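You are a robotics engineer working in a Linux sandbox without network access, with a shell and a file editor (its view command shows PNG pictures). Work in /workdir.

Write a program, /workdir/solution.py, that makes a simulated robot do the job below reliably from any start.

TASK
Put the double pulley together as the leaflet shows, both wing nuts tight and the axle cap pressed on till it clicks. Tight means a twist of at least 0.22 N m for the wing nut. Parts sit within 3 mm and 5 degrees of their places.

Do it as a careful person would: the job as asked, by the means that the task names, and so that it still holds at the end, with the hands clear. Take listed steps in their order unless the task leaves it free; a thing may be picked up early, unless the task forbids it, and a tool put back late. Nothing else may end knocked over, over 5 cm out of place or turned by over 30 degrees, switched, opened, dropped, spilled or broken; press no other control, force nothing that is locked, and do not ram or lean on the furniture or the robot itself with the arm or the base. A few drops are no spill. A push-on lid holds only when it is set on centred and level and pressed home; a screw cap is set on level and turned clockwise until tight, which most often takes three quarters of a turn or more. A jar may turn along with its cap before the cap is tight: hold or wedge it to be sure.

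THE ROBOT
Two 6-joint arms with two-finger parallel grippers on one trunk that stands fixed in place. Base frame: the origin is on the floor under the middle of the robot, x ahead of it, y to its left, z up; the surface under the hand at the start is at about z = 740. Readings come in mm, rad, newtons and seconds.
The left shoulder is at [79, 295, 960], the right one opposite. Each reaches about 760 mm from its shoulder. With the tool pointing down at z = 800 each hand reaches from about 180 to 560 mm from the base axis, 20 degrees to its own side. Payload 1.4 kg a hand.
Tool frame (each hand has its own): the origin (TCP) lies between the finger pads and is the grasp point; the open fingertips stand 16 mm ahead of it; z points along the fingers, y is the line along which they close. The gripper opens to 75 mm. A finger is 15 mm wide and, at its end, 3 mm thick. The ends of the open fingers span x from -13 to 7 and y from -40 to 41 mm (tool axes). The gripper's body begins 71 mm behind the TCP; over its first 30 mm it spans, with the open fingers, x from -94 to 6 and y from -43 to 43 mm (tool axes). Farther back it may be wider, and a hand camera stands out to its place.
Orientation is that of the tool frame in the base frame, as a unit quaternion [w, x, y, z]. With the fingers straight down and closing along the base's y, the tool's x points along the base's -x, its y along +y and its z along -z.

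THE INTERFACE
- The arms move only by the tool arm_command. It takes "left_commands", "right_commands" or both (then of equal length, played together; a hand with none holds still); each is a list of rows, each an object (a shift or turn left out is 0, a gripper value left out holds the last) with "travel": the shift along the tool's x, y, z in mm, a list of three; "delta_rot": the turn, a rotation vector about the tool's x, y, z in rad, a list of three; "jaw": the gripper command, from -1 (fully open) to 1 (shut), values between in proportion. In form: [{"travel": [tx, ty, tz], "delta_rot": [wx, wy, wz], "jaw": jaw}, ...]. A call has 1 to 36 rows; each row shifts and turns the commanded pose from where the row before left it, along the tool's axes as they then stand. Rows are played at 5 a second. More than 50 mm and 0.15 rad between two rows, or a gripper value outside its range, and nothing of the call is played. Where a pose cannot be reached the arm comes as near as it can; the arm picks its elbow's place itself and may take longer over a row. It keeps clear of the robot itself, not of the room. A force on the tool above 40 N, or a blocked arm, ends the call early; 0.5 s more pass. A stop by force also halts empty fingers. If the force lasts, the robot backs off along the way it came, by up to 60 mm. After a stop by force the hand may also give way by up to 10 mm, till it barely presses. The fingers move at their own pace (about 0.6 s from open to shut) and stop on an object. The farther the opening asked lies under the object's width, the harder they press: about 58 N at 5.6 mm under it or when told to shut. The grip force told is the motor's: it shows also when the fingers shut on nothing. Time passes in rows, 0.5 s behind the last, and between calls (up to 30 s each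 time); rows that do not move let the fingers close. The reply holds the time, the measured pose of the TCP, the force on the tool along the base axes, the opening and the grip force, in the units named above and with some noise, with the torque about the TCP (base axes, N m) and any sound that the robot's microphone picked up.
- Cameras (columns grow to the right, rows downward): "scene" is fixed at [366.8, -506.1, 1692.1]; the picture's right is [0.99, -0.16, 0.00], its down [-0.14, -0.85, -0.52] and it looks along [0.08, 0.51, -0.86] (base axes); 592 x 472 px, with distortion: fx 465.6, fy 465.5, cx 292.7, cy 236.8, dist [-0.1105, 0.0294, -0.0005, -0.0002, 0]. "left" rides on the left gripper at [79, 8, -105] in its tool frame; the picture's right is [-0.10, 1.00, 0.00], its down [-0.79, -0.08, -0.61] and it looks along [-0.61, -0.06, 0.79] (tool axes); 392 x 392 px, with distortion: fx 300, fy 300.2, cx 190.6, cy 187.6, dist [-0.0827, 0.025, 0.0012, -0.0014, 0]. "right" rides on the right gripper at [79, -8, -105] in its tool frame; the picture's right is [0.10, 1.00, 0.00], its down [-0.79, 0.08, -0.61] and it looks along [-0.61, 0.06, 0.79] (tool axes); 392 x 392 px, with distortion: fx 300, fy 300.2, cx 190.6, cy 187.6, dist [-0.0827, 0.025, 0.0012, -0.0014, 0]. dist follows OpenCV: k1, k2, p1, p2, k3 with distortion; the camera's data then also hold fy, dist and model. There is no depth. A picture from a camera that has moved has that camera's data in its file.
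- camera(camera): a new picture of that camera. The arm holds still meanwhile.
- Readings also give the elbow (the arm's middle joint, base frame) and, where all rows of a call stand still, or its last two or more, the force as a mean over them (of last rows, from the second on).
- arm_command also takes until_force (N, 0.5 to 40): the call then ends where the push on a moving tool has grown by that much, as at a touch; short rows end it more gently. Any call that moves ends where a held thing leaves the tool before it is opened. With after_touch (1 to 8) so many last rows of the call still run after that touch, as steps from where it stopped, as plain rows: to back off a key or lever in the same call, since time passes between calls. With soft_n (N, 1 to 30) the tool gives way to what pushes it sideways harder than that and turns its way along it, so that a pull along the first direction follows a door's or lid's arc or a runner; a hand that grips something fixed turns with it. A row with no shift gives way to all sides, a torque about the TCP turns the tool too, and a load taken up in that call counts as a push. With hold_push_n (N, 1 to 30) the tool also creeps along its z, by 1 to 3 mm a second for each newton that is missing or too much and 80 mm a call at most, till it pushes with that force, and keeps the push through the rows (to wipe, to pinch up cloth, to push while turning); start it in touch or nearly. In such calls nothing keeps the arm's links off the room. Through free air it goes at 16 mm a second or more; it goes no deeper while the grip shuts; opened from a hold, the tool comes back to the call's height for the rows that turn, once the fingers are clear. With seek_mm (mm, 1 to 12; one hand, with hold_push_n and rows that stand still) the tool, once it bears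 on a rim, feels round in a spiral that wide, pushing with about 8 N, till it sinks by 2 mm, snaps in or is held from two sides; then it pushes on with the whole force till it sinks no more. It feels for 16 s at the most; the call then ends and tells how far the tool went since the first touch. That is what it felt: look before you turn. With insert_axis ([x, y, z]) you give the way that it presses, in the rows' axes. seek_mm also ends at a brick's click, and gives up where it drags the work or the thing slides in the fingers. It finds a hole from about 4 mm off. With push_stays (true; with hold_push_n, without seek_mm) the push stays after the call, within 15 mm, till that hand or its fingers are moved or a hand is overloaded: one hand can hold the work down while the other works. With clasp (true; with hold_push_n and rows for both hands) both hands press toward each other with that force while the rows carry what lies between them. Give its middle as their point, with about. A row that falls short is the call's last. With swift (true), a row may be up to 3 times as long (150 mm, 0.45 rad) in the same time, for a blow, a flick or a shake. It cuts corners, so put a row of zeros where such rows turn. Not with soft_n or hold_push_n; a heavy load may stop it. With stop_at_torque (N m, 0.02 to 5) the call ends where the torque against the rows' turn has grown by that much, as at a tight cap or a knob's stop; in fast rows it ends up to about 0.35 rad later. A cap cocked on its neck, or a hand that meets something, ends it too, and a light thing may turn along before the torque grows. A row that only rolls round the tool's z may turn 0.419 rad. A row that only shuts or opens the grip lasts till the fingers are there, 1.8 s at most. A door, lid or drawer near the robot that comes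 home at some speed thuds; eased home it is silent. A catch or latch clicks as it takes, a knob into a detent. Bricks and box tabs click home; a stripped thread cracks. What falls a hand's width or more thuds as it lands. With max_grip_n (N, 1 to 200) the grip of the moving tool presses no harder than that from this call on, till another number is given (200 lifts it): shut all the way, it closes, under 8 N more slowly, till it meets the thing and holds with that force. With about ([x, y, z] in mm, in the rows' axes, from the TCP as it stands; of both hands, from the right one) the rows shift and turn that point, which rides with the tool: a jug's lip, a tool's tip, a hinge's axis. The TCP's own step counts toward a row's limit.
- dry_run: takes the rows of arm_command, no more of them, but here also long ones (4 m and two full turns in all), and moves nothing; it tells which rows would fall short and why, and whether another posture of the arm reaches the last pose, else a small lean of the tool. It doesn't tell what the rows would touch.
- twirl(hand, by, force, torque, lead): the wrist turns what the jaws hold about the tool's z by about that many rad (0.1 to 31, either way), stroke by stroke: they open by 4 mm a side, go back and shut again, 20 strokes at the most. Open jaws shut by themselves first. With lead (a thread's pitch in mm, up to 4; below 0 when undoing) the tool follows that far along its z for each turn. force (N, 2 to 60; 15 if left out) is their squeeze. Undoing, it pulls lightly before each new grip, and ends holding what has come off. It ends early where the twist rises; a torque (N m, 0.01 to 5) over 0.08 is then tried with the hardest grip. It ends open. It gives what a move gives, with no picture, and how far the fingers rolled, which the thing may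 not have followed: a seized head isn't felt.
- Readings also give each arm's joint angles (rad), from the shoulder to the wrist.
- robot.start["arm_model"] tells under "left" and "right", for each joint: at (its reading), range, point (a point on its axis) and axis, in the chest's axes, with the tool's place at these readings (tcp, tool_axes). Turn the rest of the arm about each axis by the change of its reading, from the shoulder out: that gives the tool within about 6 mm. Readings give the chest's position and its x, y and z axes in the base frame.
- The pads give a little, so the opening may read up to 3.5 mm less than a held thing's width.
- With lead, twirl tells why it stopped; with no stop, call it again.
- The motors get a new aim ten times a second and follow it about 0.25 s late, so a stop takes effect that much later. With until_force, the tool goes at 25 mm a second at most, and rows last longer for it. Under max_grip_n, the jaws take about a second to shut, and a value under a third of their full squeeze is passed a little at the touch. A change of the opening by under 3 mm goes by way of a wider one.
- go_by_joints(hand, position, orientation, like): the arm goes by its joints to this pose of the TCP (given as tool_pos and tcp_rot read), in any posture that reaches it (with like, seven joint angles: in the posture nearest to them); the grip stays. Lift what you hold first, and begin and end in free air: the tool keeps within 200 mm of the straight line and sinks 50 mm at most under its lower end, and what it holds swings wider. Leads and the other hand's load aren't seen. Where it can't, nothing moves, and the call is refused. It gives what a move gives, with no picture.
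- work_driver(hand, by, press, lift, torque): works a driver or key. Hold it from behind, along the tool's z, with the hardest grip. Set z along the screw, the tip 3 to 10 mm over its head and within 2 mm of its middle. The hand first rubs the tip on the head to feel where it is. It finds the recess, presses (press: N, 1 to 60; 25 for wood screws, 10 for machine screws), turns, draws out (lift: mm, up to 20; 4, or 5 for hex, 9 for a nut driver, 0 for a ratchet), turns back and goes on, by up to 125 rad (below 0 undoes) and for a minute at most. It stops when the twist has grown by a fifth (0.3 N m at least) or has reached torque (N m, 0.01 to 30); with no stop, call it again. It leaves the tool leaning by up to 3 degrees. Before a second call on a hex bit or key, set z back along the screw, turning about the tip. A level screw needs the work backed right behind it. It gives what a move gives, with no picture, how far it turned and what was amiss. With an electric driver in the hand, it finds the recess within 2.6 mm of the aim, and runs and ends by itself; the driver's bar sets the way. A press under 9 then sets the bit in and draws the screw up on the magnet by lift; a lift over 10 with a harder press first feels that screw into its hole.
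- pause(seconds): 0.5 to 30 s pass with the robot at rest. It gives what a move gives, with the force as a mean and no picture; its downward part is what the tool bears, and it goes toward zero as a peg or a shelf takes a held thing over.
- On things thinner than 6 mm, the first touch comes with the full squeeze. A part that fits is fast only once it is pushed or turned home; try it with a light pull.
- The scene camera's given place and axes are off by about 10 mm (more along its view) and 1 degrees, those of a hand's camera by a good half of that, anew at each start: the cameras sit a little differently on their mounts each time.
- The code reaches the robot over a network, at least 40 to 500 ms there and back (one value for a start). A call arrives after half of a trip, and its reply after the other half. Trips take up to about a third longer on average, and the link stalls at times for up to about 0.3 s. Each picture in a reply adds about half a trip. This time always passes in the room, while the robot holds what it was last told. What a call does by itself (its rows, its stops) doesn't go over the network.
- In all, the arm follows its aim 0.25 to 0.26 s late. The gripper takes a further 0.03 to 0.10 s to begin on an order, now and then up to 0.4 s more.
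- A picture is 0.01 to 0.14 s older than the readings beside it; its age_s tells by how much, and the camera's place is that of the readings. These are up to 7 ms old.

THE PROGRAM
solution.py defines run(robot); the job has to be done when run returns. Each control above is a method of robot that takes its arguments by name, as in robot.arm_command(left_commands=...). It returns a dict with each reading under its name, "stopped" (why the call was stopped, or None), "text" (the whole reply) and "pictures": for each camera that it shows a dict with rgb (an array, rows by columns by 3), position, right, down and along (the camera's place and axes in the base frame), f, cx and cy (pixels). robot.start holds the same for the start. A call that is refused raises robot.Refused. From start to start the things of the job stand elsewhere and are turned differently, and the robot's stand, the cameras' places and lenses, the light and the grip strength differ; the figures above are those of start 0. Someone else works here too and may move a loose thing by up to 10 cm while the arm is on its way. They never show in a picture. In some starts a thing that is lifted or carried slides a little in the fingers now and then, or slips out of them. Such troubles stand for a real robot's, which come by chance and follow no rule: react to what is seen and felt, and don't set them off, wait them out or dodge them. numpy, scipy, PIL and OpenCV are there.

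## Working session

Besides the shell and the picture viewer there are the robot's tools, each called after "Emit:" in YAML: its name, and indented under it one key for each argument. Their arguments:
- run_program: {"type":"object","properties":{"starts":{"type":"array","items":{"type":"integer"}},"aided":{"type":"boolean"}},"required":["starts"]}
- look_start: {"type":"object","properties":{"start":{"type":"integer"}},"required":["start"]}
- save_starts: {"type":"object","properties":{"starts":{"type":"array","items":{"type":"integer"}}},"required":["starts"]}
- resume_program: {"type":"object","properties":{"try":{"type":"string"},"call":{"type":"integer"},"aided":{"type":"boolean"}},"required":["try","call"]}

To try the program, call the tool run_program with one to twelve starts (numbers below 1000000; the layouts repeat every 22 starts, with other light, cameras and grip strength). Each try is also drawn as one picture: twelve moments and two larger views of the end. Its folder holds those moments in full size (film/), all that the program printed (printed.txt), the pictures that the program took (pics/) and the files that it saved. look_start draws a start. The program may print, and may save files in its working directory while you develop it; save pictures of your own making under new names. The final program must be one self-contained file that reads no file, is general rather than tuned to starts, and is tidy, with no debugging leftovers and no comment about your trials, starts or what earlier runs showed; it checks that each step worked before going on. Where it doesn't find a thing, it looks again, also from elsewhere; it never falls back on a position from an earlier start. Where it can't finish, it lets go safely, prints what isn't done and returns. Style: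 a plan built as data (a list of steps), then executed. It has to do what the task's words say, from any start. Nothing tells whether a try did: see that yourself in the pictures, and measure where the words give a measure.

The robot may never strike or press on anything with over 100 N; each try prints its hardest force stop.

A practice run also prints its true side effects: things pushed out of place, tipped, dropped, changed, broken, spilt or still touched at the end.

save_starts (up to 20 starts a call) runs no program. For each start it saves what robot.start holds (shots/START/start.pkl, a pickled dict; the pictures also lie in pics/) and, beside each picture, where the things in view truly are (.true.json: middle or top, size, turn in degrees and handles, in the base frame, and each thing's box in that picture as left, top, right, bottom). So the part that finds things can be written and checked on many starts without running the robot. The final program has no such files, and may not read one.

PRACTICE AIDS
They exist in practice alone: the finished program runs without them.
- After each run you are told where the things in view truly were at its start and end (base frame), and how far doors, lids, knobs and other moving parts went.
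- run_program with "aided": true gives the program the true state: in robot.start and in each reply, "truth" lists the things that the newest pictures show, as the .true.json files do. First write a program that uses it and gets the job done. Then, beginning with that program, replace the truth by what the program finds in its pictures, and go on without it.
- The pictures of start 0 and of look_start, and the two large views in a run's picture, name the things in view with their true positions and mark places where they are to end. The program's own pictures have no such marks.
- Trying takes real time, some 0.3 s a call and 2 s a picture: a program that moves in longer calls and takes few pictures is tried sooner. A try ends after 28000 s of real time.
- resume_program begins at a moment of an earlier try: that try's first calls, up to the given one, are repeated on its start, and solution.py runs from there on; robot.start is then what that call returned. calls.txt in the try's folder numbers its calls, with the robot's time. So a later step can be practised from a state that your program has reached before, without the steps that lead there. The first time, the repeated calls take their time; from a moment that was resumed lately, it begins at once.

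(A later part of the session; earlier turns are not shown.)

```bash
cd /workdir; cat src/c_view.py src/cc_shapes.py
```

```text
# --------------------------------------------------------------------------- pictures

class View:
    """A picture of a hand's camera, with the means to go between pixels and places."""

    def __init__(self, arm, picture, joints):
        self.arm, self.joints, self.opening = arm, joints, arm.opening
        self.rgb = np.asarray(picture["rgb"])
        self.focal = np.array([picture["f"], picture.get("fy", picture["f"])])
        self.centre = np.array([picture["cx"], picture["cy"]])
        self.distortion = np.array(picture.get("dist", np.zeros(5)), float)
        self.relocate()

    def relocate(self):
        """Takes up the arm's present calibration."""
        self.tool = Pose(*self.arm.true_tool(self.joints))
        self.camera = self.tool @ self.arm.true_mount

    def pixels(self, points):
        seen = (np.asarray(points, float) - self.camera.p) @ self.camera.R
        x, y = np.moveaxis(np.clip(seen[..., :2] / np.maximum(seen[..., 2:], 1e-3), -1.5, 1.5), -1, 0)
        k1, k2, p1, p2, _ = self.distortion
        r = x * x + y * y
        radial = 1 + k1 * r + k2 * r * r
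        return np.stack([x * radial + 2 * p1 * x * y + p2 * (r + 2 * x * x),
                         y * radial + 2 * p2 * x * y + p1 * (r + 2 * y * y)], -1) * self.focal + self.centre

    def sights(self, pixels):
        """Directions, in the camera's axes, in which these pixels look."""
        pixels = np.asarray(pixels, float)
        flat = cv2.undistortPoints(((pixels - self.centre) / self.focal).reshape(-1, 1, 2), np.eye(3), self.distortion)
        return np.c_[flat[:, 0], np.ones(len(flat))].reshape(pixels.shape[:-1] + (3,))

    def lift(self, pixels, z):
        """Where the lines of sight through these pixels meet the level z."""
        rays = self.sights(pixels) @ self.camera.R.T
        return self.camera.p + rays * ((z - self.camera.p[2]) / rays[..., 2:])

    def sample(self, points):
        pixels = self.pixels(points).astype(np.float32)
        seen = cv2.remap(self.rgb.astype(np.float32), pixels.reshape(-1, pixels.shape[-2], 2), None,
                         cv2.INTER_CUBIC, borderMode=cv2.BORDER_REPLICATE)
        return seen.clip(0).reshape(pixels.shape[:-1] + (3,))

    def colours(self, points):
        """The picture's colours at these places, on a logarithmic scale that has the table's wood at zero."""
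        return np.log(self.sample(points) + 8) - self.arm.wood

    def shows(self, points):
        """Whether places are in the picture and not behind the hand's own fingers."""
        pixels = self.pixels(points)
        inside = (pixels > 1).all(-1) & (pixels < np.array(self.rgb.shape[1::-1]) - 2).all(-1)
        eye = self.arm.true_mount.p
        x, y, z = np.moveaxis(self.tool.inverse()(points) - eye, -1, 0)
        x, z = np.minimum(x, -1e-3), np.maximum(z, 1e-3)
        enter = (7.5 - eye[0]) / x
        leave = np.minimum((TIP + 0.5 - eye[2]) / z, (eye[0] - eye[2] + 22) / (z - x))
        depth = TIP - eye[2] - enter * z
        thickness = 4.5 + np.maximum(0.25 * depth, 0.5 * depth - 4)
        finger = ((enter < np.minimum(leave, 1)) & (np.abs(eye[1] + leave * y) > self.opening / 2 - 0.7)
                  & (np.abs(eye[1] + enter * y) < self.opening / 2 + thickness))
        return inside & ~finger & (depth < 72)

    def steepness(self, points):
        """Sine of the angle at which the camera looks down on places, and their distance."""
        ray = self.camera.p - points
        distance = np.linalg.norm(ray, axis=-1)
        return ray[..., 2] / distance, distance


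def level_grid(centre, half, step=1.0):
    """Places on a level square; rows go along y, columns along x."""
    offsets = np.arange(-half, half + step / 2, step)
    return centre + np.stack([*np.meshgrid(offsets, offsets), np.zeros((len(offsets),) * 2)], -1)


def wood_colour(views):
    """The table's colour in one camera's pictures."""
    colours = np.log(np.concatenate([view.rgb[:230:4, ::4].reshape(-1, 3) for view in views]) + 8.0)
    warmth = colours[:, 0] - colours[:, 2]
    low, high = np.percentile(warmth, [50, 80])
    return np.median(colours[(warmth >= low) & (warmth <= high)], 0)


def tones(colours):
    """Brightness, greyness, redness and yellowness of colours; all are zero for the wood."""
    red, green, blue = np.moveaxis(colours, -1, 0)
    return colours.mean(-1), blue - red, red - green, green - blue


def blend(views, points):
    """The colours at places, taken mostly from the views that see them steeply and from near."""
    total, weights = np.zeros(points.shape), np.full(points.shape[:-1], 1e-12)
    for view in views:
        steep, distance = view.steepness(points)
        weight = (200 * steep ** 3 / distance) ** 2 * view.shows(points)
        if weight.any():
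            total += weight[..., None] * view.colours(points)
            weights += weight
    return total / weights[..., None]


# --------------------------------------------------------------------------- the parts' shapes

TABLE, TRAY_FLOOR, TRAY_RIM, RAILS = 740.0, 744.0, 754.0, 758.0
TRAY_HALF = np.array([120.0, 130.0])
BORE, POST, POST_SPACING = 4.15, 4.0, 50.0        # radii of the holes and the posts
POST_TOP = {-1: 52.0, 0: 48.0, 1: 52.0}
GOOD_FIT, SURE_FIT = 0.33, 0.45                   # strengths of outlines that may be there, and that surely are


class Solid:
    """An upright prism over the hull of circles (x, radius) on the x axis, or such a hole."""

    def __init__(self, circles, bottom, top, hole=False):
        self.circles, self.bottom, self.top, self.hole = np.array(circles, float), bottom, top, hole
        x, radius = self.circles.T
        ways = direction(np.linspace(0, 2 * np.pi, 361))
        outermost = np.argmax(ways[:, :1] * x + radius, 1)
        rim = ways * radius[outermost, None] + np.outer(x[outermost], [1, 0, 0])
        along = np.r_[0, np.cumsum(np.linalg.norm(np.diff(rim, axis=0), axis=1))]
        stops = np.linspace(0, along[-1], int(4 * np.sqrt(along[-1])), endpoint=False)
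        self.points = np.array([np.interp(stops, along, column) for column in rim.T]).T
        self.normals = direction(np.interp(stops, along, np.linspace(0, 2 * np.pi, 361)))

    def moved(self, x, z, reverse=False):
        return Solid(self.circles * [-1 if reverse else 1, 1] + [x, 0], self.bottom + z, self.top + z, self.hole)

    def edges(self, eye):
        """Points and level normals of the outline that is seen from the eye."""
        if self.hole:
            return self.points + (self.top + 0.01) * UP, self.normals
        facing = np.sum(self.normals * (eye - self.points), 1) > 0
        points = [self.points + self.top * UP, self.points[facing] + self.bottom * UP]
        normals = [self.normals, self.normals[facing]]
        heights = np.arange(self.bottom + 2, self.top - 1, 2.0)
        for index in np.flatnonzero(facing != np.roll(facing, 1)):
            points.append(self.points[index] + np.outer(heights, UP))
            normals.append(np.tile(self.normals[index], (len(heights), 1)))
        return np.concatenate(points), np.concatenate(normals)

    def hides(self, points, eye):
        hidden = np.zeros(len(points), bool)
        for z in [] if self.hole else np.linspace(self.bottom, self.top, 2 + int(self.top - self.bottom) // 4):
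            crossing = points + (eye - points) * (z - points[:, 2:]) / (eye[2] - points[:, 2:])
            outside = crossing @ self.normals.T - np.sum(self.points * self.normals, 1)
            hidden |= (z >= points[:, 2]) & (outside.max(1) < -0.3)
        return hidden


def disc(radius, bottom, top, x=0.0, hole=False):
    return Solid([(x, radius)], bottom, top, hole)


PLATE = Solid([(-POST_SPACING, 14), (0, 29.5), (POST_SPACING, 14)], 0, 4)
PLATE_HOLES = [disc(BORE, 0, 4, post * POST_SPACING, hole=True) for post in (-1, 0, 1)]
SHAPES = {
    "frame": [PLATE] + [disc(POST, 4, top - 0.6, post * POST_SPACING) for post, top in POST_TOP.items()],
    "cheek plate": [PLATE, *PLATE_HOLES],
    "eye plate": [PLATE, *PLATE_HOLES, disc(14, 0, 4, 74), disc(7.3, 0, 4, 74, hole=True),
                  disc(21, 0, 4, -82), disc(13, 0, 4, -82, hole=True)],
    "spacer": [disc(8, 0, 14), disc(BORE, 0, 14, hole=True)],
    "wheel": [disc(26, 0, 13), disc(BORE, 0, 13, hole=True)],
    "wing nut": [disc(7.9, 0, 11), disc(4, 0, 11, hole=True),
                 Solid([(-17, 1.7), (-10, 1.7)], 10, 19), Solid([(10, 1.7), (17, 1.7)], 10, 19)],
    "cap": [disc(9, 0, 12)],
}


@dataclass(eq=False)
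class Part:
    kind: str
    pose: Pose = None           # of the middle of its underside
    fitted: list = field(default_factory=list)      # solids of the parts that were put on it

    @property
    def solids(self):
        return SHAPES[self.kind] + self.fitted

    def outline(self):
        return self.pose(np.concatenate([solid.points + solid.top * UP for solid in self.solids]))

    def covers(self, place, margin=0.0):
        hull = cv2.convexHull(self.outline()[:, :2].astype(np.float32))
        return cv2.pointPolygonTest(hull, (float(place[0]), float(place[1])), True) > -margin


@dataclass
class Tray:
    pose: Pose                  # of its middle, at the height of its rim

    def rim(self):
        return self.pose(np.r_[rectangle(TRAY_HALF), rectangle(TRAY_HALF - 4)])

    def holds(self, points):
        return (np.abs(self.pose.inverse()(points)[..., :2]) < TRAY_HALF).all(-1)


def visible_edges(view, solids, pose, covers):
    """The edges of solids at a pose that a view shows; covers are other (solids, pose) in the way."""
    eye = pose.inverse()(view.camera.p)
    edges = [solid.edges(eye) for solid in solids]
    points = pose(np.concatenate([points for points, _ in edges]))
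    normals = np.concatenate([normals for _, normals in edges]) @ pose.R.T
    seen = view.shows(points)
    for others, other_pose in [(solids, pose), *covers]:
        to_other = other_pose.inverse()
        for solid in others:
            seen[seen] = ~solid.hides(to_other(points[seen]), to_other(view.camera.p))
    return points[seen], normals[seen]


def edge_strength(view, points, normals, offsets):
    """How much of an edge the picture has at each offset across each edge point, from 0 to 1."""
    colours = view.sample(points[:, None] + normals[:, None] * offsets[:, None])
    blur = 0.3 / (offsets[1] - offsets[0])
    slope = np.linalg.norm(ndimage.gaussian_filter1d(colours, blur, axis=1, order=1), axis=-1) * blur
    slope /= ndimage.gaussian_filter1d(colours.mean(-1), 5 * blur, axis=1) + 25
    return slope / (ndimage.maximum_filter1d(slope, int(12 * blur), axis=1) + 0.04)


def fit_outline(views, solids, pose, reach=4.0, turn=0.0, rise=0.0, covers=()):
    """Slides, turns and raises a shape till its edges lie on those of the views.

    Returns the pose and the mean strength of the edges there.
    """
    size = max(np.abs(solid.points).max() for solid in solids)
    middle = pose(UP * max(solid.top for solid in solids) / 2)
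    ray = (views[0].camera.p - middle) / (views[0].camera.p - middle)[2]
    step, span = 0.1, 1.5 * reach + size * turn + 3
    offsets = np.arange(-span, span, step)
    strengths, effects = [np.zeros((1, len(offsets)))], [np.zeros((1, 4))]
    for view in views:
        points, normals = visible_edges(view, solids, pose, covers)
        if len(points):
            strengths.append(edge_strength(view, points, normals, offsets))
            sight = (view.camera.p - points) / (view.camera.p - points)[:, 2:]
            effects.append(np.c_[normals[:, :2], np.cross(points - pose.p, normals)[:, 2] / size,
                                 np.sum(normals * (ray - sight), 1)])
    strengths, effects = np.concatenate(strengths), np.concatenate(effects)
    limits, best = np.array([reach, reach, turn * size, rise]), np.zeros(4)
    rows = np.arange(len(effects))
    for pitch, extent in (([0.5, 0.5, 0.6, 1.5], limits), ([0.2, 0.2, 0.2, 0.5], [0.6, 0.6, 0.6, 1.5]),
                          ([0.05, 0.05, 0.07, 0.2], [0.2, 0.2, 0.21, 0.6])):
        ranges = [np.arange(-round(e / p), round(e / p) + 1) * p * (limit > 0) for p, e, limit in zip(pitch, extent, limits)]
        trials = best + np.stack(np.meshgrid(*map(np.unique, ranges)), -1).reshape(-1, 4)
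        scores = np.concatenate([
            strengths[rows, np.rint((part @ effects.T + span) / step).astype(int).clip(0, len(offsets) - 1)].mean(1)
            for part in np.array_split(trials, len(trials) // 2000 + 1)])
        best = trials[np.argmax(scores)]
    return Pose(pose.p + at_height(best, 0) + best[3] * ray, spin(2, best[2] / size) @ pose.R), scores.max()
```

```bash
cd /workdir; cat src/d_find.py src/e_calibrate.py
```

```text
# --------------------------------------------------------------------------- finding things

BORE_LEVEL = 756.0              # about the height of the holes of parts that lie about
AROUND = direction(np.arange(32) * np.pi / 16)


def survey_grid(view):
    """A level grid over what a view sees of the table, and where on it the view is good."""
    grid = level_grid(at_height(view.lift([view.centre[0], 110], BORE_LEVEL), BORE_LEVEL), 260)
    steep, distance = view.steepness(grid)
    return grid, view.shows(grid) & (steep > 0.45) & (distance < 400)


def ring_offsets(radius, count=12):
    return np.round(radius * direction(np.arange(count) * 2 * np.pi / count)[:, 1::-1]).astype(int)


def peaks(score, least, spacing=9):
    return map(tuple, np.argwhere((score == ndimage.maximum_filter(score, spacing)) & (score > least)))


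def centre_bore(view, place):
    """Centres on a dark hole. Gives its place, its radius and how far from round it is."""
    radii = np.arange(1.5, 6.6, 0.1)
    shape = np.c_[AROUND[:, :2], np.ones(len(AROUND))]
    place, spoke = np.array(place, float), np.arange(len(AROUND))
    for _ in range(4):
        light = np.exp(view.colours(place + AROUND[:, None] * radii[:, None]).max(-1))
        half = (light[:, :8].mean() + light[:, 38:48].mean(1)) / 2
        index = np.argmax(light > half[:, None], 1).clip(1)
        before, after = light[spoke, index - 1], light[spoke, index]
        edge = radii[index - 1] + 0.1 * np.clip((half - before) / (after - before + 1e-6), 0, 1)
        fit = np.linalg.lstsq(shape, edge, rcond=None)[0]
        place[:2] += fit[:2]
    return place, fit[2], np.std(edge - shape @ fit)


def bore_kind(view, place):
    """The kind of part that a hole belongs to, told by the colours on rings round it."""
    light, grey, red, yellow = tones(view.colours(place + AROUND * np.array([6.3, 10, 12, 20, 32])[:, None, None]))
    step = np.median(light[1]) - np.median(light[0])
    if np.median(red[:2] - yellow[:2].clip(0)) > 0.2:
        return "cheek plate"
    if np.ptp(np.percentile(light[1], [15, 85])) < 0.35:
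        if np.percentile(light[3], 25) > np.percentile(light[4], 75) + 0.12 and step > -0.05:
            return "wheel"
        if abs(step) < 0.1 and np.median(yellow[0]) < 0.1:
            return "eye plate"
    return "spacer" if np.percentile(yellow[:3], 94) > 0.17 else "wing nut"


@dataclass
class Sighting:
    """A part's hole in one view."""
    view: View
    kind: str
    pixel: np.ndarray

    def place(self, z=BORE_LEVEL):
        return self.view.lift(self.pixel, z)


def bores_in(view):
    grid, good = survey_grid(view)
    light = view.colours(grid).max(-1)
    sharp = cv2.GaussianBlur(light, (0, 0), 0.7)
    rim = np.min([np.roll(sharp, offset, (0, 1)) for offset in ring_offsets(6)], 0)
    score = (rim - cv2.GaussianBlur(light, (0, 0), 1.2)) * ndimage.binary_erosion(good, iterations=7)
    found = []
    for at in peaks(score, 0.35):
        place, radius, unround = centre_bore(view, grid[at])
        if unround < 0.35 and 2.9 < radius < 5.1:
            found.append(Sighting(view, bore_kind(view, place), view.pixels(place)))
    return found


def groups_of(sightings, gate):
    """Sorts sightings into groups whose lines of sight meet in one hole."""
    groups, tracks = [], []
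    for sighting in sorted(sightings, key=lambda s: s.view.steepness(s.place())[1]):
        track = sighting.place(np.arange(748.0, 765.0, 2.0)[:, None])
        distances = [apart(track, others).mean(0).min() for others in tracks]
        if min(distances, default=gate) < gate:
            groups[np.argmin(distances)].append(sighting)
            tracks[np.argmin(distances)].append(track)
        else:
            groups.append([sighting])
            tracks.append([track])
    return groups


def kind_of(group):
    return max((sighting.kind for sighting in group), key=[sighting.kind for sighting in group].count)


def place_of(group, z=BORE_LEVEL):
    places = [sighting.place(z) for sighting in group]
    return np.average(places, 0, [sighting.view.steepness(place)[1] ** -4 for sighting, place in zip(group, places)])


class TableMap:
    """The table from above, put together from the views of a survey, and the things on it."""

    STEP = 2.0

    def __init__(self, views):
        self.views = views
        x, y = np.meshgrid(np.arange(170, 800, self.STEP), np.arange(-640, 641, self.STEP), indexing="ij")
        self.grid = np.stack([x, y, np.full(x.shape, TABLE + 7)], -1)
        self.light, self.grey, self.red, self.yellow = tones(cv2.GaussianBlur(blend(views, self.grid), (0, 0), 0.7))
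        self.trays = self.find_trays()

    def patches(self, mask, width, smallest, largest):
        """The places of each patch of a mask that is that wide, and of an area between two bounds."""
        brush = cv2.getStructuringElement(cv2.MORPH_ELLIPSE, (int(width / self.STEP) | 1,) * 2)
        labels, count = ndimage.label(cv2.morphologyEx(ndimage.binary_fill_holes(mask).astype(np.uint8), cv2.MORPH_OPEN, brush))
        patches = [self.grid[labels == label] for label in range(1, count + 1)]
        return [patch for patch in patches if smallest < len(patch) * self.STEP ** 2 < largest]

    def find_trays(self):
        trays = []
        for patch in self.patches(self.grey > 0.3, 80, 0.8 * 4 * TRAY_HALF.prod(), 1.4 * 4 * TRAY_HALF.prod()):
            middle, size, angle = cv2.minAreaRect(patch[:, :2].astype(np.float32))
            guess = Pose(at_height(middle, TRAY_RIM), spin(2, (angle + 90 * (size[0] > size[1])) * DEG))
            if max(size) < 2 * TRAY_HALF.max() + 60:
                trays.append(self.fit_tray(guess))
        return trays

    def fit_tray(self, guess):
        """Shifts and turns a tray till it is greyest just inside its rim and least so just outside."""
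        inside, outside = (np.concatenate([rectangle(TRAY_HALF + sign * gap) for gap in (1, 4, 8)]) for sign in (-1, 1))

        def contrast(pose):
            cells = (pose(np.array([inside, outside])) - self.grid[0, 0])[..., :2] / self.STEP
            grey = ndimage.map_coordinates(self.grey, cells.transpose(2, 0, 1), order=1).clip(0.1, 0.5)
            return np.mean(grey[0] - grey[1])

        guess = max((guess, guess @ Pose(np.zeros(3), spin(2, np.pi / 2))), key=contrast)
        for pitch in (6, 3, 1.5, 0.7):
            guess = max((Pose(guess.p + [x, y, 0], spin(2, turn / 130) @ guess.R)
                         for x, y, turn in product(np.arange(-2, 3) * pitch, repeat=3)), key=contrast)
        return Tray(guess)

    def floor(self, place):
        return TRAY_FLOOR if any(tray.holds(place) for tray in self.trays) else TABLE

    def rest(self, kind, place):
        """The height at which a part lies when it is laid out."""
        floor = self.floor(place)
        return RAILS if "plate" in kind and floor > TABLE else floor

    def best_fit(self, part, guesses, reach=3.0, turn=0.0):
        """The part at the guess that fits the nearest views best, in a list that is empty if none fits."""
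        fits = [(None, 0.0)]
        for guess in guesses:
            outline = replace(part, pose=guess).outline()
            worth = np.array([np.divide(*view.steepness(guess.p)) * view.shows(outline).mean() ** 2 for view in self.views])
            views = [self.views[index] for index in np.argsort(-worth)[:3] if worth[index] >= 0.8 * worth.max()]
            fits.append(fit_outline(views, part.solids, guess, reach, turn))
        pose, strength = max(fits, key=lambda fit: fit[1])
        return [replace(part, pose=pose)] if strength > GOOD_FIT else []

    def plate_guesses(self, groups):
        for z in (TABLE, RAILS):
            for a, b in permutations([place_of(group, z + 4) for group in groups], 2):
                for first, second in ((-1, 0), (0, 1), (-1, 1)):
                    if abs(apart(a, b) - (second - first) * POST_SPACING) < 4:
                        middle = a - first * (b - a) / (second - first)
                        yield Pose(at_height(middle, max(z, self.floor(middle))), spin(2, bearing(b - a)))

    def bored_parts(self):
        """The parts that lie with their holes up."""
        groups, parts = groups_of([sighting for view in self.views for sighting in bores_in(view)], 8), []
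        for kind in ("eye plate", "cheek plate"):
            guesses = distinct(self.plate_guesses([group for group in groups if kind_of(group) == kind]))
            parts += self.best_fit(Part(kind), guesses, turn=2 * DEG)
        for group in sorted(groups, key=len, reverse=True):
            kind, floor = kind_of(group), self.floor(place_of(group))
            place = at_height(place_of(group, floor + SHAPES[kind][0].top), floor)
            if "plate" not in kind and not any(part.covers(place, 4) for part in parts):
                turns = np.arange(0, 180, 12 if kind == "wing nut" else 180) * DEG
                parts += self.best_fit(Part(kind), [Pose(place, spin(2, turn)) for turn in turns], reach=2.0)
        return parts

    def pulley_guesses(self, others):
        for patch in self.patches((self.red > 0.25) | (self.grey > 0.3), 16, 2500, 15000):
            middle = patch.mean(0)
            along = np.linalg.svd(patch - middle, full_matrices=False)[2][0]
            if not any(part.covers(middle) for part in others):
                yield from (Pose(at_height(middle, TABLE), spin(2, bearing(way))) for way in (along, -along))

    def cap_guesses(self, others):
        """The darkest spots that are neither coloured nor on other parts."""
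        around = np.percentile([np.roll(self.light, offset, (0, 1)) for offset in ring_offsets(18 / self.STEP)], 30, axis=0)
        darkness = (around - cv2.GaussianBlur(self.light, (0, 0), 2)) * (self.yellow < 0.1) * (self.red < 0.1)
        spots = [self.grid[at] for at in sorted(peaks(darkness, 0.3), key=lambda at: -darkness[at])]
        return [Pose(at_height(spot, self.floor(spot))) for spot in spots if not any(part.covers(spot, 6) for part in others)]

    def parts(self, pulley):
        """The pulley as it stands so far, if it is found, and all loose parts."""
        loose = self.bored_parts()
        found = self.best_fit(pulley, [pulley.pose] if pulley.pose else [], 5, 4 * DEG)
        found = found or self.best_fit(pulley, self.pulley_guesses(loose), 8, 8 * DEG)
        loose = [part for part in loose if not any(whole.covers(part.pose.p) for whole in found)]
        return found, loose + self.best_fit(Part("cap"), self.cap_guesses(found + loose)[:4], 4)


# --------------------------------------------------------------------------- calibration

SWING_PLAY = 0.1 * DEG          # backlash of the first joint, which the readings do not show


def fingertip_sights(views):
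    """The directions in which a camera sees its hand's two open fingertips."""
    light = np.percentile([view.rgb.mean(2) for view in views], 75, axis=0).astype(np.float32)
    view, found = views[0], []
    for guess in view.pixels(view.tool(OPEN_TIPS)):
        left, top = (guess - [35, 40]).astype(int)
        patch = cv2.resize(light[top:top + 95, left:left + 70], None, fx=4, fy=4, interpolation=cv2.INTER_CUBIC)
        labels, _ = ndimage.label(patch < (np.percentile(patch, 5) + np.median(patch[:60])) / 2)
        rows, columns = np.nonzero(labels == np.bincount(labels[-1][labels[-1] > 0]).argmax())
        end = rows[12]
        found.append([left + (columns[rows < end + 8].mean() - 1.5) / 4, top + (end - 1.5) / 4])
    return view.sights(found)


def misses(points, sights):
    """Picture errors, in pixels, of points that are given in a camera's axes."""
    return 300 * (points[:, :2] / points[:, 2:] - sights[:, :2])


def calibrate_camera(arm, tips):
    def residuals(scores):
        arm.set_errors(scores)
        return np.r_[scores, misses(arm.true_mount.inverse()(OPEN_TIPS), tips).ravel() / 0.3]
    arm.set_errors(least_squares(residuals, arm.scores, rounds=3))


def calibrate_wrist(arm, sightings):
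    """Tries zero points for the wrist's joints, and keeps those at which the views agree best."""
    joints = np.array([s.view.joints for s in sightings])
    rays = np.array([s.view.sights(s.pixel) for s in sightings]) @ arm.true_mount.R.T
    kinds = np.array([s.kind for s in sightings])

    def agreement(wrist):
        arm.set_errors(np.r_[arm.scores[:3], wrist, arm.scores[6:]])
        place, axes = arm.true_tool(joints)
        eye, ray = place + axes @ arm.true_mount.p, np.einsum("nij,nj->ni", axes, rays)
        spots = eye + ray * (BORE_LEVEL - eye[:, 2:]) / ray[:, 2:]
        return np.sum(np.exp(-(apart(spots[:, None], spots) / 10) ** 2) * (kinds[:, None] == kinds))

    steps = np.linspace(-2.5, 2.5, 13)
    agreement(max(np.stack(np.meshgrid(steps, steps, steps), -1).reshape(-1, 3), key=agreement))


def adjust(arms, tips, groups, heights):
    """Bundle adjustment of both arms' errors and of the places of the groups of sightings.

    heights holds an expected height and its spread for each group. Returns the places.
    """
    views = list({id(s.view): s.view for group in groups for s in group}.values())
    expected, spread = np.array(heights).T
    data = []
    for arm in arms:
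        own = [(index, s) for index, group in enumerate(groups) for s in group if s.view.arm is arm]
        data.append((arm, np.array([index for index, _ in own], int),
                     np.array([views.index(s.view) for _, s in own], int),
                     np.array([s.view.joints for _, s in own]).reshape(-1, 6),
                     np.array([s.view.sights(s.pixel) for _, s in own]).reshape(-1, 3)))
    cuts = np.cumsum([ERROR_COUNT, ERROR_COUNT, len(views)])

    def errors(x):
        *scores, play, places = np.split(x, cuts)
        seen, others = [], [*scores, play, (places[2::3] - expected) / spread]
        for own_scores, (arm, thing, view, joints, sights) in zip(scores, data):
            arm.set_errors(own_scores)
            tool, axes = arm.true_tool(joints + np.outer(play[view], [SWING_PLAY, 0, 0, 0, 0, 0]))
            to_camera = arm.true_mount.inverse()
            seen.append(misses(to_camera(np.einsum("ni,nij->nj", places.reshape(-1, 3)[thing] - tool, axes)), sights))
            others.append(misses(to_camera(OPEN_TIPS), tips[arm.name]).ravel() / 0.3)
        return np.concatenate(seen), np.concatenate(others)

    def residuals(x):
        seen, others = errors(x)
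        return np.r_[(seen * weights[:, None]).ravel(), others]

    x = np.r_[arms[0].scores, arms[1].scores, np.zeros(len(views)),
              np.ravel([np.median([s.place(z) for s in group], 0) for group, z in zip(groups, expected)])]
    for scale in (12, 6, 3, 1.5, 1, 1):
        weights = 2 / np.hypot(1, np.linalg.norm(errors(x)[0], axis=1) / scale)
        x = least_squares(residuals, x)
    errors(x)
    return x[cuts[-1]:].reshape(-1, 3)


def calibrate(arms, views):
    """Works out both arms' errors from the holes that the views of a survey show."""

    def sightings(arms):
        for view in views:
            view.relocate()
        return [sighting for view in views if view.arm in arms for sighting in bores_in(view)]

    tips = {}
    for arm in arms:
        own = [view for view in views if view.arm is arm]
        arm.wood, tips[arm.name] = wood_colour(own), fingertip_sights(own)
        calibrate_camera(arm, tips[arm.name])
        calibrate_wrist(arm, sightings([arm]))
    for gate in (20, 8):
        groups = groups_of(sightings(arms), gate)
        adjust(arms, tips, groups, [(BORE_LEVEL, 4.0)] * len(groups))
    groups = [group for group in groups_of(sightings(arms), 6) if len(group) > 1]
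    table = TableMap(views)
    adjust(arms, tips, groups, [(table.rest(kind_of(group), place_of(group)) + SHAPES[kind_of(group)][0].top, 0.6)
                                for group in groups])
    for view in views:
        view.relocate()
```

```bash
cd /workdir; cat src/f_grasp.py src/g_handle.py
```

```text
# --------------------------------------------------------------------------- choosing grasps

@dataclass(frozen=True)
class Grip:
    width: float                # across which the fingers close
    tip: float                  # height of the fingertips over the part's underside
    lengthwise: bool = False    # the pads must lie along the part's length


GRIPS = {
    "frame": Grip(8, 24), "spacer": Grip(16, 0), "wheel": Grip(52, 0), "cap": Grip(18, 0),
    "wing nut": Grip(16, 0, True), "eye plate": Grip(59, -6, True), "cheek plate": Grip(59, -6, True),
}
CAMERA_BODY, CAMERA_SIZE = np.array([81.5, 0.0, -128.0]), 22.0
LEANS = np.array([0, 6, 11, 18, 25, 32, 38, 43, 47, 51]) * DEG
SLIGHT_LEAN = 12 * DEG
RELEASE = 12.0                  # by how much the fingers open to let go


def clearance(tool, width, opening, obstacles):
    """Roughly how far the fingers and the camera stay from obstacles, given by their top edges."""
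    local = tool.inverse()(obstacles)
    x, y, z = local.T
    up = TIP - z
    outside = opening / 2 + 3 + np.maximum(0.28 * up, 0.42 * up - 10)
    fingers = np.max([x - 7, (z - 22 - x) * 0.7, -up, (np.abs(y) - outside) * 0.9, width / 2 - 3 - np.abs(y)], 0)
    return min(fingers.min(), np.linalg.norm(local - CAMERA_BODY, axis=1).min() - CAMERA_SIZE)


@dataclass
class Grasp:
    arm: Arm
    held: Pose                  # the part, seen from the tool
    width: float
    opening: float              # of the fingers on their way down
    makeshift: bool             # good enough to shift the part, but not to fit it
    cost: float

    def tool_for(self, pose):
        return pose @ self.held.inverse()

    def cost_at(self, pose, obstacles):
        """What speaks against setting the part down at a pose."""
        return grasp_cost(self.arm, self.tool_for(pose), self.width, self.width + RELEASE, obstacles)


def grasp_cost(arm, tool, width, opening, obstacles):
    """Small for a tool pose that is well within reach and clear of other things."""
    room = arm.room(tool)
    if room < 0:
        return np.inf
    tight = max(0.0, 5 - clearance(tool, width, opening, obstacles))
    return 0.06 * tight ** 2 + 2 * max(0.0, 0.2 - room)


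def approaches(part, outward):
    """Headings, leans and side leans from which a part can be gripped, and how askew it then lies."""
    headings = outward + np.arange(-110, 111, 10) * DEG
    if not GRIPS[part.kind].lengthwise:
        return [(heading, lean, 0, 0) for heading in headings for lean in LEANS]
    ways = [(part.pose.yaw + turn, lean, side * DEG, 0) for turn in (0, np.pi) for lean in LEANS
            for side in ((0,) if part.kind == "wing nut" else (0, 5, -5, 10, -10))]
    if part.kind == "wing nut":
        ways += [(heading, lean, 0, abs(wrapped(heading - part.pose.yaw, np.pi)))
                 for heading in headings for lean in LEANS[LEANS > SLIGHT_LEAN]]
    return ways


def grasps(arms, part, obstacles):
    """The ways to take hold of a part, the best one first."""
    grip, found = GRIPS[part.kind], []
    for arm in arms:
        outward = arm.bearing_of(part.pose.p)
        for heading, lean, side, skew in approaches(part, outward):
            axes = attitude(heading, lean) @ spin(0, side)
            height = grip.tip + TIP * np.cos(lean) + 6.5 * np.sin(lean)
            effort = 2 * (lean + abs(side)) + (lean > SLIGHT_LEAN) + skew + 0.1 * abs(wrapped(heading - outward))
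            for spare, depth, penalty in ((18, 0.6, 0), (10, 0.6, 0.15), (18, 1.05, 0.5)):
                tool = Pose(part.pose.p + height * UP - depth * TIP * at_height(axes[:, 2], 0), axes)
                opening = min(FULL_OPENING, max(grip.width, 38 * np.sin(skew)) + spare)
                cost = grasp_cost(arm, tool, grip.width, opening, obstacles) + effort + penalty + apart(tool.p, arm.base.p) / 1000
                if cost < np.inf:
                    found.append(Grasp(arm, tool.inverse() @ part.pose, grip.width, opening, lean > SLIGHT_LEAN, cost))
    return sorted(found, key=lambda grasp: grasp.cost)


# --------------------------------------------------------------------------- handling parts

WORK_SPOT = np.array([290.0, 0.0, TABLE])
HOVER = 32.0                    # height over a grasp from which the part is looked at
TAP_OFFSETS = [np.zeros(3)] * 2 + [radius * direction(2.4 * count) for count, radius in enumerate(np.linspace(0.8, 2.4, 14))]

# Each hand's views of the table: swing toward the middle, distance from the arm's base,
# height, turn of the camera toward the middle, and lean of the fingers.
SURVEY = [
    (-50, 320, 860, 45, 0), (-30, 440, 900, 85, 0), (-20, 540, 860, 85, 20), (-10, 500, 860, 85, 20),
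    (0, 500, 860, 85, 20), (10, 540, 860, 85, 20), (30, 540, 900, 85, 20), (40, 380, 900, 85, 0),
    (10, 380, 900, 85, 0), (-10, 320, 900, 85, 0), (-20, 220, 900, 0, 0), (-20, 440, 900, 0, 38),
    (-10, 540, 900, 0, 38), (10, 540, 900, 0, 38), (15, 400, 900, 0, 0), (50, 330, 890, 0, 0),
    (40, 260, 900, -45, 0), (30, 380, 860, -85, 0), (20, 540, 860, -85, 20), (-20, 500, 900, -85, 20),
    (0, 320, 900, -85, 0), (-30, 320, 900, -85, 0),
]


def turn_range(part):
    return 0.0 if part.kind in ("spacer", "wheel", "cap") else 5 * DEG


class Handling:
    """The two arms, what is known of the table, and the skills to shift parts on it."""

    def __init__(self, robot):
        self.arms = [Arm(robot, name) for name in ("left", "right")]
        self.pulley, self.loose, self.trays, self.snags = Part("frame"), [], [], []
        self.surveys = 0

    def other(self, arm):
        return self.arms[arm is self.arms[0]]

    def obstacles(self, *but):
        return np.concatenate([part.outline() for part in [self.pulley, *self.loose] if part not in but]
                              + [tray.rim() for tray in self.trays] + self.snags + [np.zeros((1, 3))])

    def survey(self):
        """Looks over the whole table, each time from somewhat other places, and finds what is on it."""
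        views, stagger = [], 5 * np.sin(2.4 * self.surveys)
        for arm in self.arms:
            self.other(arm).park()
            arm.rise()
            for swing, out, height, turn, lean in SURVEY:
                swing, turn = -arm.side * DEG * np.array([swing + stagger, turn])
                arm.go(Pose(at_height(arm.base.p + out * direction(swing), height), attitude(swing + turn, lean * DEG, swing)),
                       opening=FULL_OPENING)
                views.append(arm.look())
        if not self.surveys:
            calibrate(self.arms, views)
        self.surveys += 1
        table = TableMap(views)
        found, self.loose = table.parts(self.pulley)
        self.trays, self.snags = table.trays, []
        if not found:
            raise Lost("the frame is nowhere to be seen")
        self.pulley = found[0]

    def nearest(self, kind):
        found = [part for part in self.loose if part.kind == kind]
        if not found:
            raise Lost(f"no {kind} is to be seen")
        return min(found, key=lambda part: apart(part.pose.p, self.pulley.pose.p))

    # Picking up and putting down

    def refit(self, view, part, covers=(), rise=0.0):
        """Corrects a part's pose from a view, searching farther round it if the outline is faint."""

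        def fit(guess, reach):
            return fit_outline([view], part.solids, guess, reach, turn_range(part), rise, covers)

        pose, strength = fit(part.pose, 5)
        if strength < SURE_FIT:
            guesses = [pose] + [part.pose + [x, y, 0] for x, y in product(range(-14, 15, 7), repeat=2)]
            pose, strength = fit(max((fit(guess, 4) for guess in guesses), key=lambda found: found[1])[0], 2)
        if strength < GOOD_FIT:
            raise Lost(f"the {part.kind} is not where it was")
        part.pose = pose

    def refit_held(self, view, part, grasp):
        part.pose = view.tool @ grasp.held
        self.refit(view, part, rise=2.0 * (GRIPS[part.kind].tip != 0))
        grasp.held = view.tool.inverse() @ part.pose

    def pick_up(self, part, grasp):
        """Closes the fingers on a part. Tells whether they got down to it."""
        arm, grip = grasp.arm, GRIPS[part.kind]
        self.other(arm).park()
        arm.fly(grasp.tool_for(part.pose) + HOVER * UP, grasp.opening)
        self.refit(arm.look(), part)
        goal = grasp.tool_for(part.pose)
        on_floor = part.pose.p[2] + grip.tip < TRAY_FLOOR + 2
        for height in (16, 6 - min(grip.tip, 0)) if on_floor else (16, 7, 0):
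            arm.steer(goal + height * UP)
        if on_floor:
            arm.touch_down(16)
        short = arm.pose.p[2] - goal.p[2]
        if short > 6.5 - min(grip.tip, 0):
            self.snags.append(arm.pose([[0, side * (grasp.opening / 2 + 2), TIP] for side in (-1, 1)]))
            return False
        arm.set_jaws(0)
        if not grip.width - 4 < arm.opening < (grip.width + 2 if part.kind != "wing nut" else 40):
            raise Lost(f"the fingers did not close on the {part.kind}")
        grasp.held = arm.pose.inverse() @ part.pose
        if on_floor and grip.tip == 0:
            grasp.held.p += arm.pose.R[2] * short
        across = at_height(arm.pose.R[:, 1], 0) @ arm.pose.R
        grasp.held.p -= across * grasp.held.p[1] / across[1]
        return True

    def let_go(self, grasp):
        arm = grasp.arm
        arm.set_jaws(grasp.width + RELEASE)
        if arm.opening < grasp.width + RELEASE / 3:
            raise Trouble(f"the {arm.name} hand's fingers are hemmed in")
        arm.shift(HOVER * UP, travel=12)

    def put_down(self, part, grasp, pose):
        arm, goal = grasp.arm, grasp.tool_for(pose)
        arm.fly(goal + 25 * UP)
        arm.steer(goal + (7 - min(GRIPS[part.kind].tip, 0)) * UP)
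        arm.touch_down(20)
        rest = arm.pose @ grasp.held
        part.pose = Pose(at_height(rest.p, pose.p[2]), spin(2, rest.yaw))
        arm.shift(4 * UP)
        self.let_go(grasp)

    def free_spots(self, part, near, margin):
        """Places on the bare table with room for a part, the one nearest to a place first."""
        spots = np.array([(x, y, TABLE) for x in range(250, 520, 20) for y in range(-420, 421, 20)])
        room = spatial.cKDTree(self.obstacles(part)[:, :2]).query(spots[:, :2])[0]
        spots = spots[(room > margin) & ~np.any([tray.holds(spots) for tray in self.trays] + [room < 0], 0)]
        return spots[np.argsort(apart(spots, near))]

    def bring_near(self, part, grasp):
        """Sets a held part down where the same hand can take it again from straight above."""
        arm, obstacles = grasp.arm, self.obstacles(part)
        size = apart(part.outline(), part.pose.p).max()
        for spot in self.free_spots(part, arm.base.p + 380 * direction(-0.3 * arm.side), size + 30):
            ahead = arm.bearing_of(spot) - grasp.tool_for(Pose(spot)).heading
            for turn in (0, 20, -20, 40, -40, 60, -60) if 230 < apart(spot, arm.base.p) < 440 else ():
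                pose = Pose(spot, spin(2, ahead + turn * DEG))
                if grasp.cost_at(pose, obstacles) < 0.1:
                    return self.put_down(part, grasp, pose)
        raise Trouble(f"there is no room to set the {part.kind} down")

    def take(self, part):
        """Picks a part up so that it can be fitted, bringing it nearer first if need be."""
        for _ in range(5):
            found = grasps(self.arms, part, self.obstacles(part))
            if not found:
                raise Trouble(f"the {part.kind} is out of reach")
            if self.pick_up(part, found[0]):
                if not found[0].makeshift:
                    return found[0]
                self.bring_near(part, found[0])
        raise Trouble(f"no good hold was found on the {part.kind}")

    # Fitting parts

    def seat_turn(self, part, grasp, post, level):
        """How a held part is best turned against the frame for the hand to set it on a post."""
        spot, outline = np.array([post * POST_SPACING, 0, level + 2]), self.pulley.outline()
        obstacles = np.r_[self.obstacles(part, self.pulley), outline[apart(outline, self.pulley.pose(spot)) > POST + 1]]

        def cost(turn):
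            pose = self.pulley.pose @ Pose(spot, spin(2, turn))
            return 3 * grasp.cost_at(pose, obstacles) + 0.3 * abs(grasp.tool_for(pose).R[:, 0] @ self.pulley.pose.R[:, 0])

        return min(np.arange(0, 360, 180 if "plate" in part.kind else 10) * DEG, key=cost)

    def line_up(self, part, grasp, over, offset):
        """Steers a held part by sight till it hangs just over the posts; over(gap) is the tool's pose for that."""
        arm, blind = grasp.arm, "plate" in part.kind

        def measure():
            view = arm.look()
            self.refit_held(view, part, grasp)
            self.refit(view, self.pulley, [(part.solids, part.pose)], rise=1.5)

        if blind:
            aside = over(0).R[:, 1] * np.sign(over(0).R[0, 1])
            arm.steer(over(18) + 70 * at_height(aside, 0), travel=25)
            measure()
            arm.steer(over(16) + offset, travel=25)
        else:
            arm.steer(over(12) + offset)
            measure()
        arm.steer(over(6) + offset)
        arm.steer(over(2.5) + offset)
        for _ in range(3):
            if not blind:
                measure()
            if apart(arm.pose.p, over(0).p + offset) < 0.8:
                break
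            arm.steer(over(2.5) + offset, level=True)

    def find_post(self, part, grasp, seat, top):
        """Taps a held part on a post till it slides on."""
        arm = grasp.arm

        def over(gap):
            return grasp.tool_for(self.pulley.pose @ Pose(at_height(seat.p, top + gap), seat.R))

        arm.fly(over(26))
        for offset in TAP_OFFSETS:
            self.line_up(part, grasp, over, offset)
            arm.shift(-(arm.pose.p[2] - over(-8).p[2]) * UP, travel=2.5)
            gap = arm.pose.p[2] - over(0).p[2]
            if gap < -3.0:
                return
            if GRIPS[part.kind].tip == 0:
                sight = grasp.held.p - arm.true_mount.p
                grasp.held.p += sight * gap / sight[2]
            arm.shift(24 * UP)
        raise Trouble(f"the {part.kind} does not go onto its post")

    def slide_down(self, part, arm, goal):
        """Lowers a part along its post, and eases it aside where it catches."""
        for count in range(12):
            aside = 1.5 * direction(2.4 * count) * (count > 0)
            free, height = arm.lag(), np.inf
            while goal.p[2] + 2.5 < arm.pose.p[2] < height - 2:
                height = arm.pose.p[2]
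                arm.steer(Pose(at_height(goal.p + aside, max(height - 9, goal.p[2])), goal.R), travel=4)
            if arm.pose.p[2] < goal.p[2] + 4 and apart(arm.pose.p, goal.p) < 6:
                return
            arm.shift((arm.lag() - free + 4) * UP)
        raise Trouble(f"the {part.kind} does not go down its post")

    def check_seated(self, arm, part, seat):
        """Looks whether a part sits on the pulley, and counts it to the pulley if so."""
        solids = [solid.moved(seat.p[0], seat.p[2], seat.R[0, 0] < 0) for solid in part.solids]
        view, whole = arm.look(), replace(self.pulley, fitted=self.pulley.fitted + solids)
        self.refit(view, whole, rise=1.5)
        if fit_outline([view], solids, whole.pose, 0.6, covers=[(whole.solids, whole.pose)])[1] < GOOD_FIT:
            raise Lost(f"the {part.kind} does not sit in its place")
        self.pulley = whole
        self.loose.remove(part)

    def slip_on(self, kind, post, level):
        """Slips a part down a post, or a plate down all three, onto what is there already."""
        part = self.nearest(kind)
        grasp = self.take(part)
        seat = Pose([post * POST_SPACING, 0, level], spin(2, self.seat_turn(part, grasp, post, level)))
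        self.find_post(part, grasp, seat, POST_TOP[1 if "plate" in kind else post])
        self.slide_down(part, grasp.arm, grasp.tool_for(self.pulley.pose @ seat) + 2 * UP)
        self.let_go(grasp)
        self.check_seated(grasp.arm, part, seat)

    def set_out_frame(self):
        """Stands the frame crosswise between the arms."""
        frame, obstacles = self.pulley, self.obstacles(self.pulley)
        options = [(grasp, Pose(WORK_SPOT, spin(2, turn * np.pi / 2)))
                   for grasp in grasps(self.arms, frame, obstacles)[:150] for turn in (1, -1)]
        grasp, pose = min(options, key=lambda option: option[0].cost + option[0].cost_at(option[1], obstacles))
        if not self.pick_up(frame, grasp):
            raise Trouble("the fingers did not get down to the frame")
        self.put_down(frame, grasp, pose)
        self.refit(grasp.arm.look(), frame)
```

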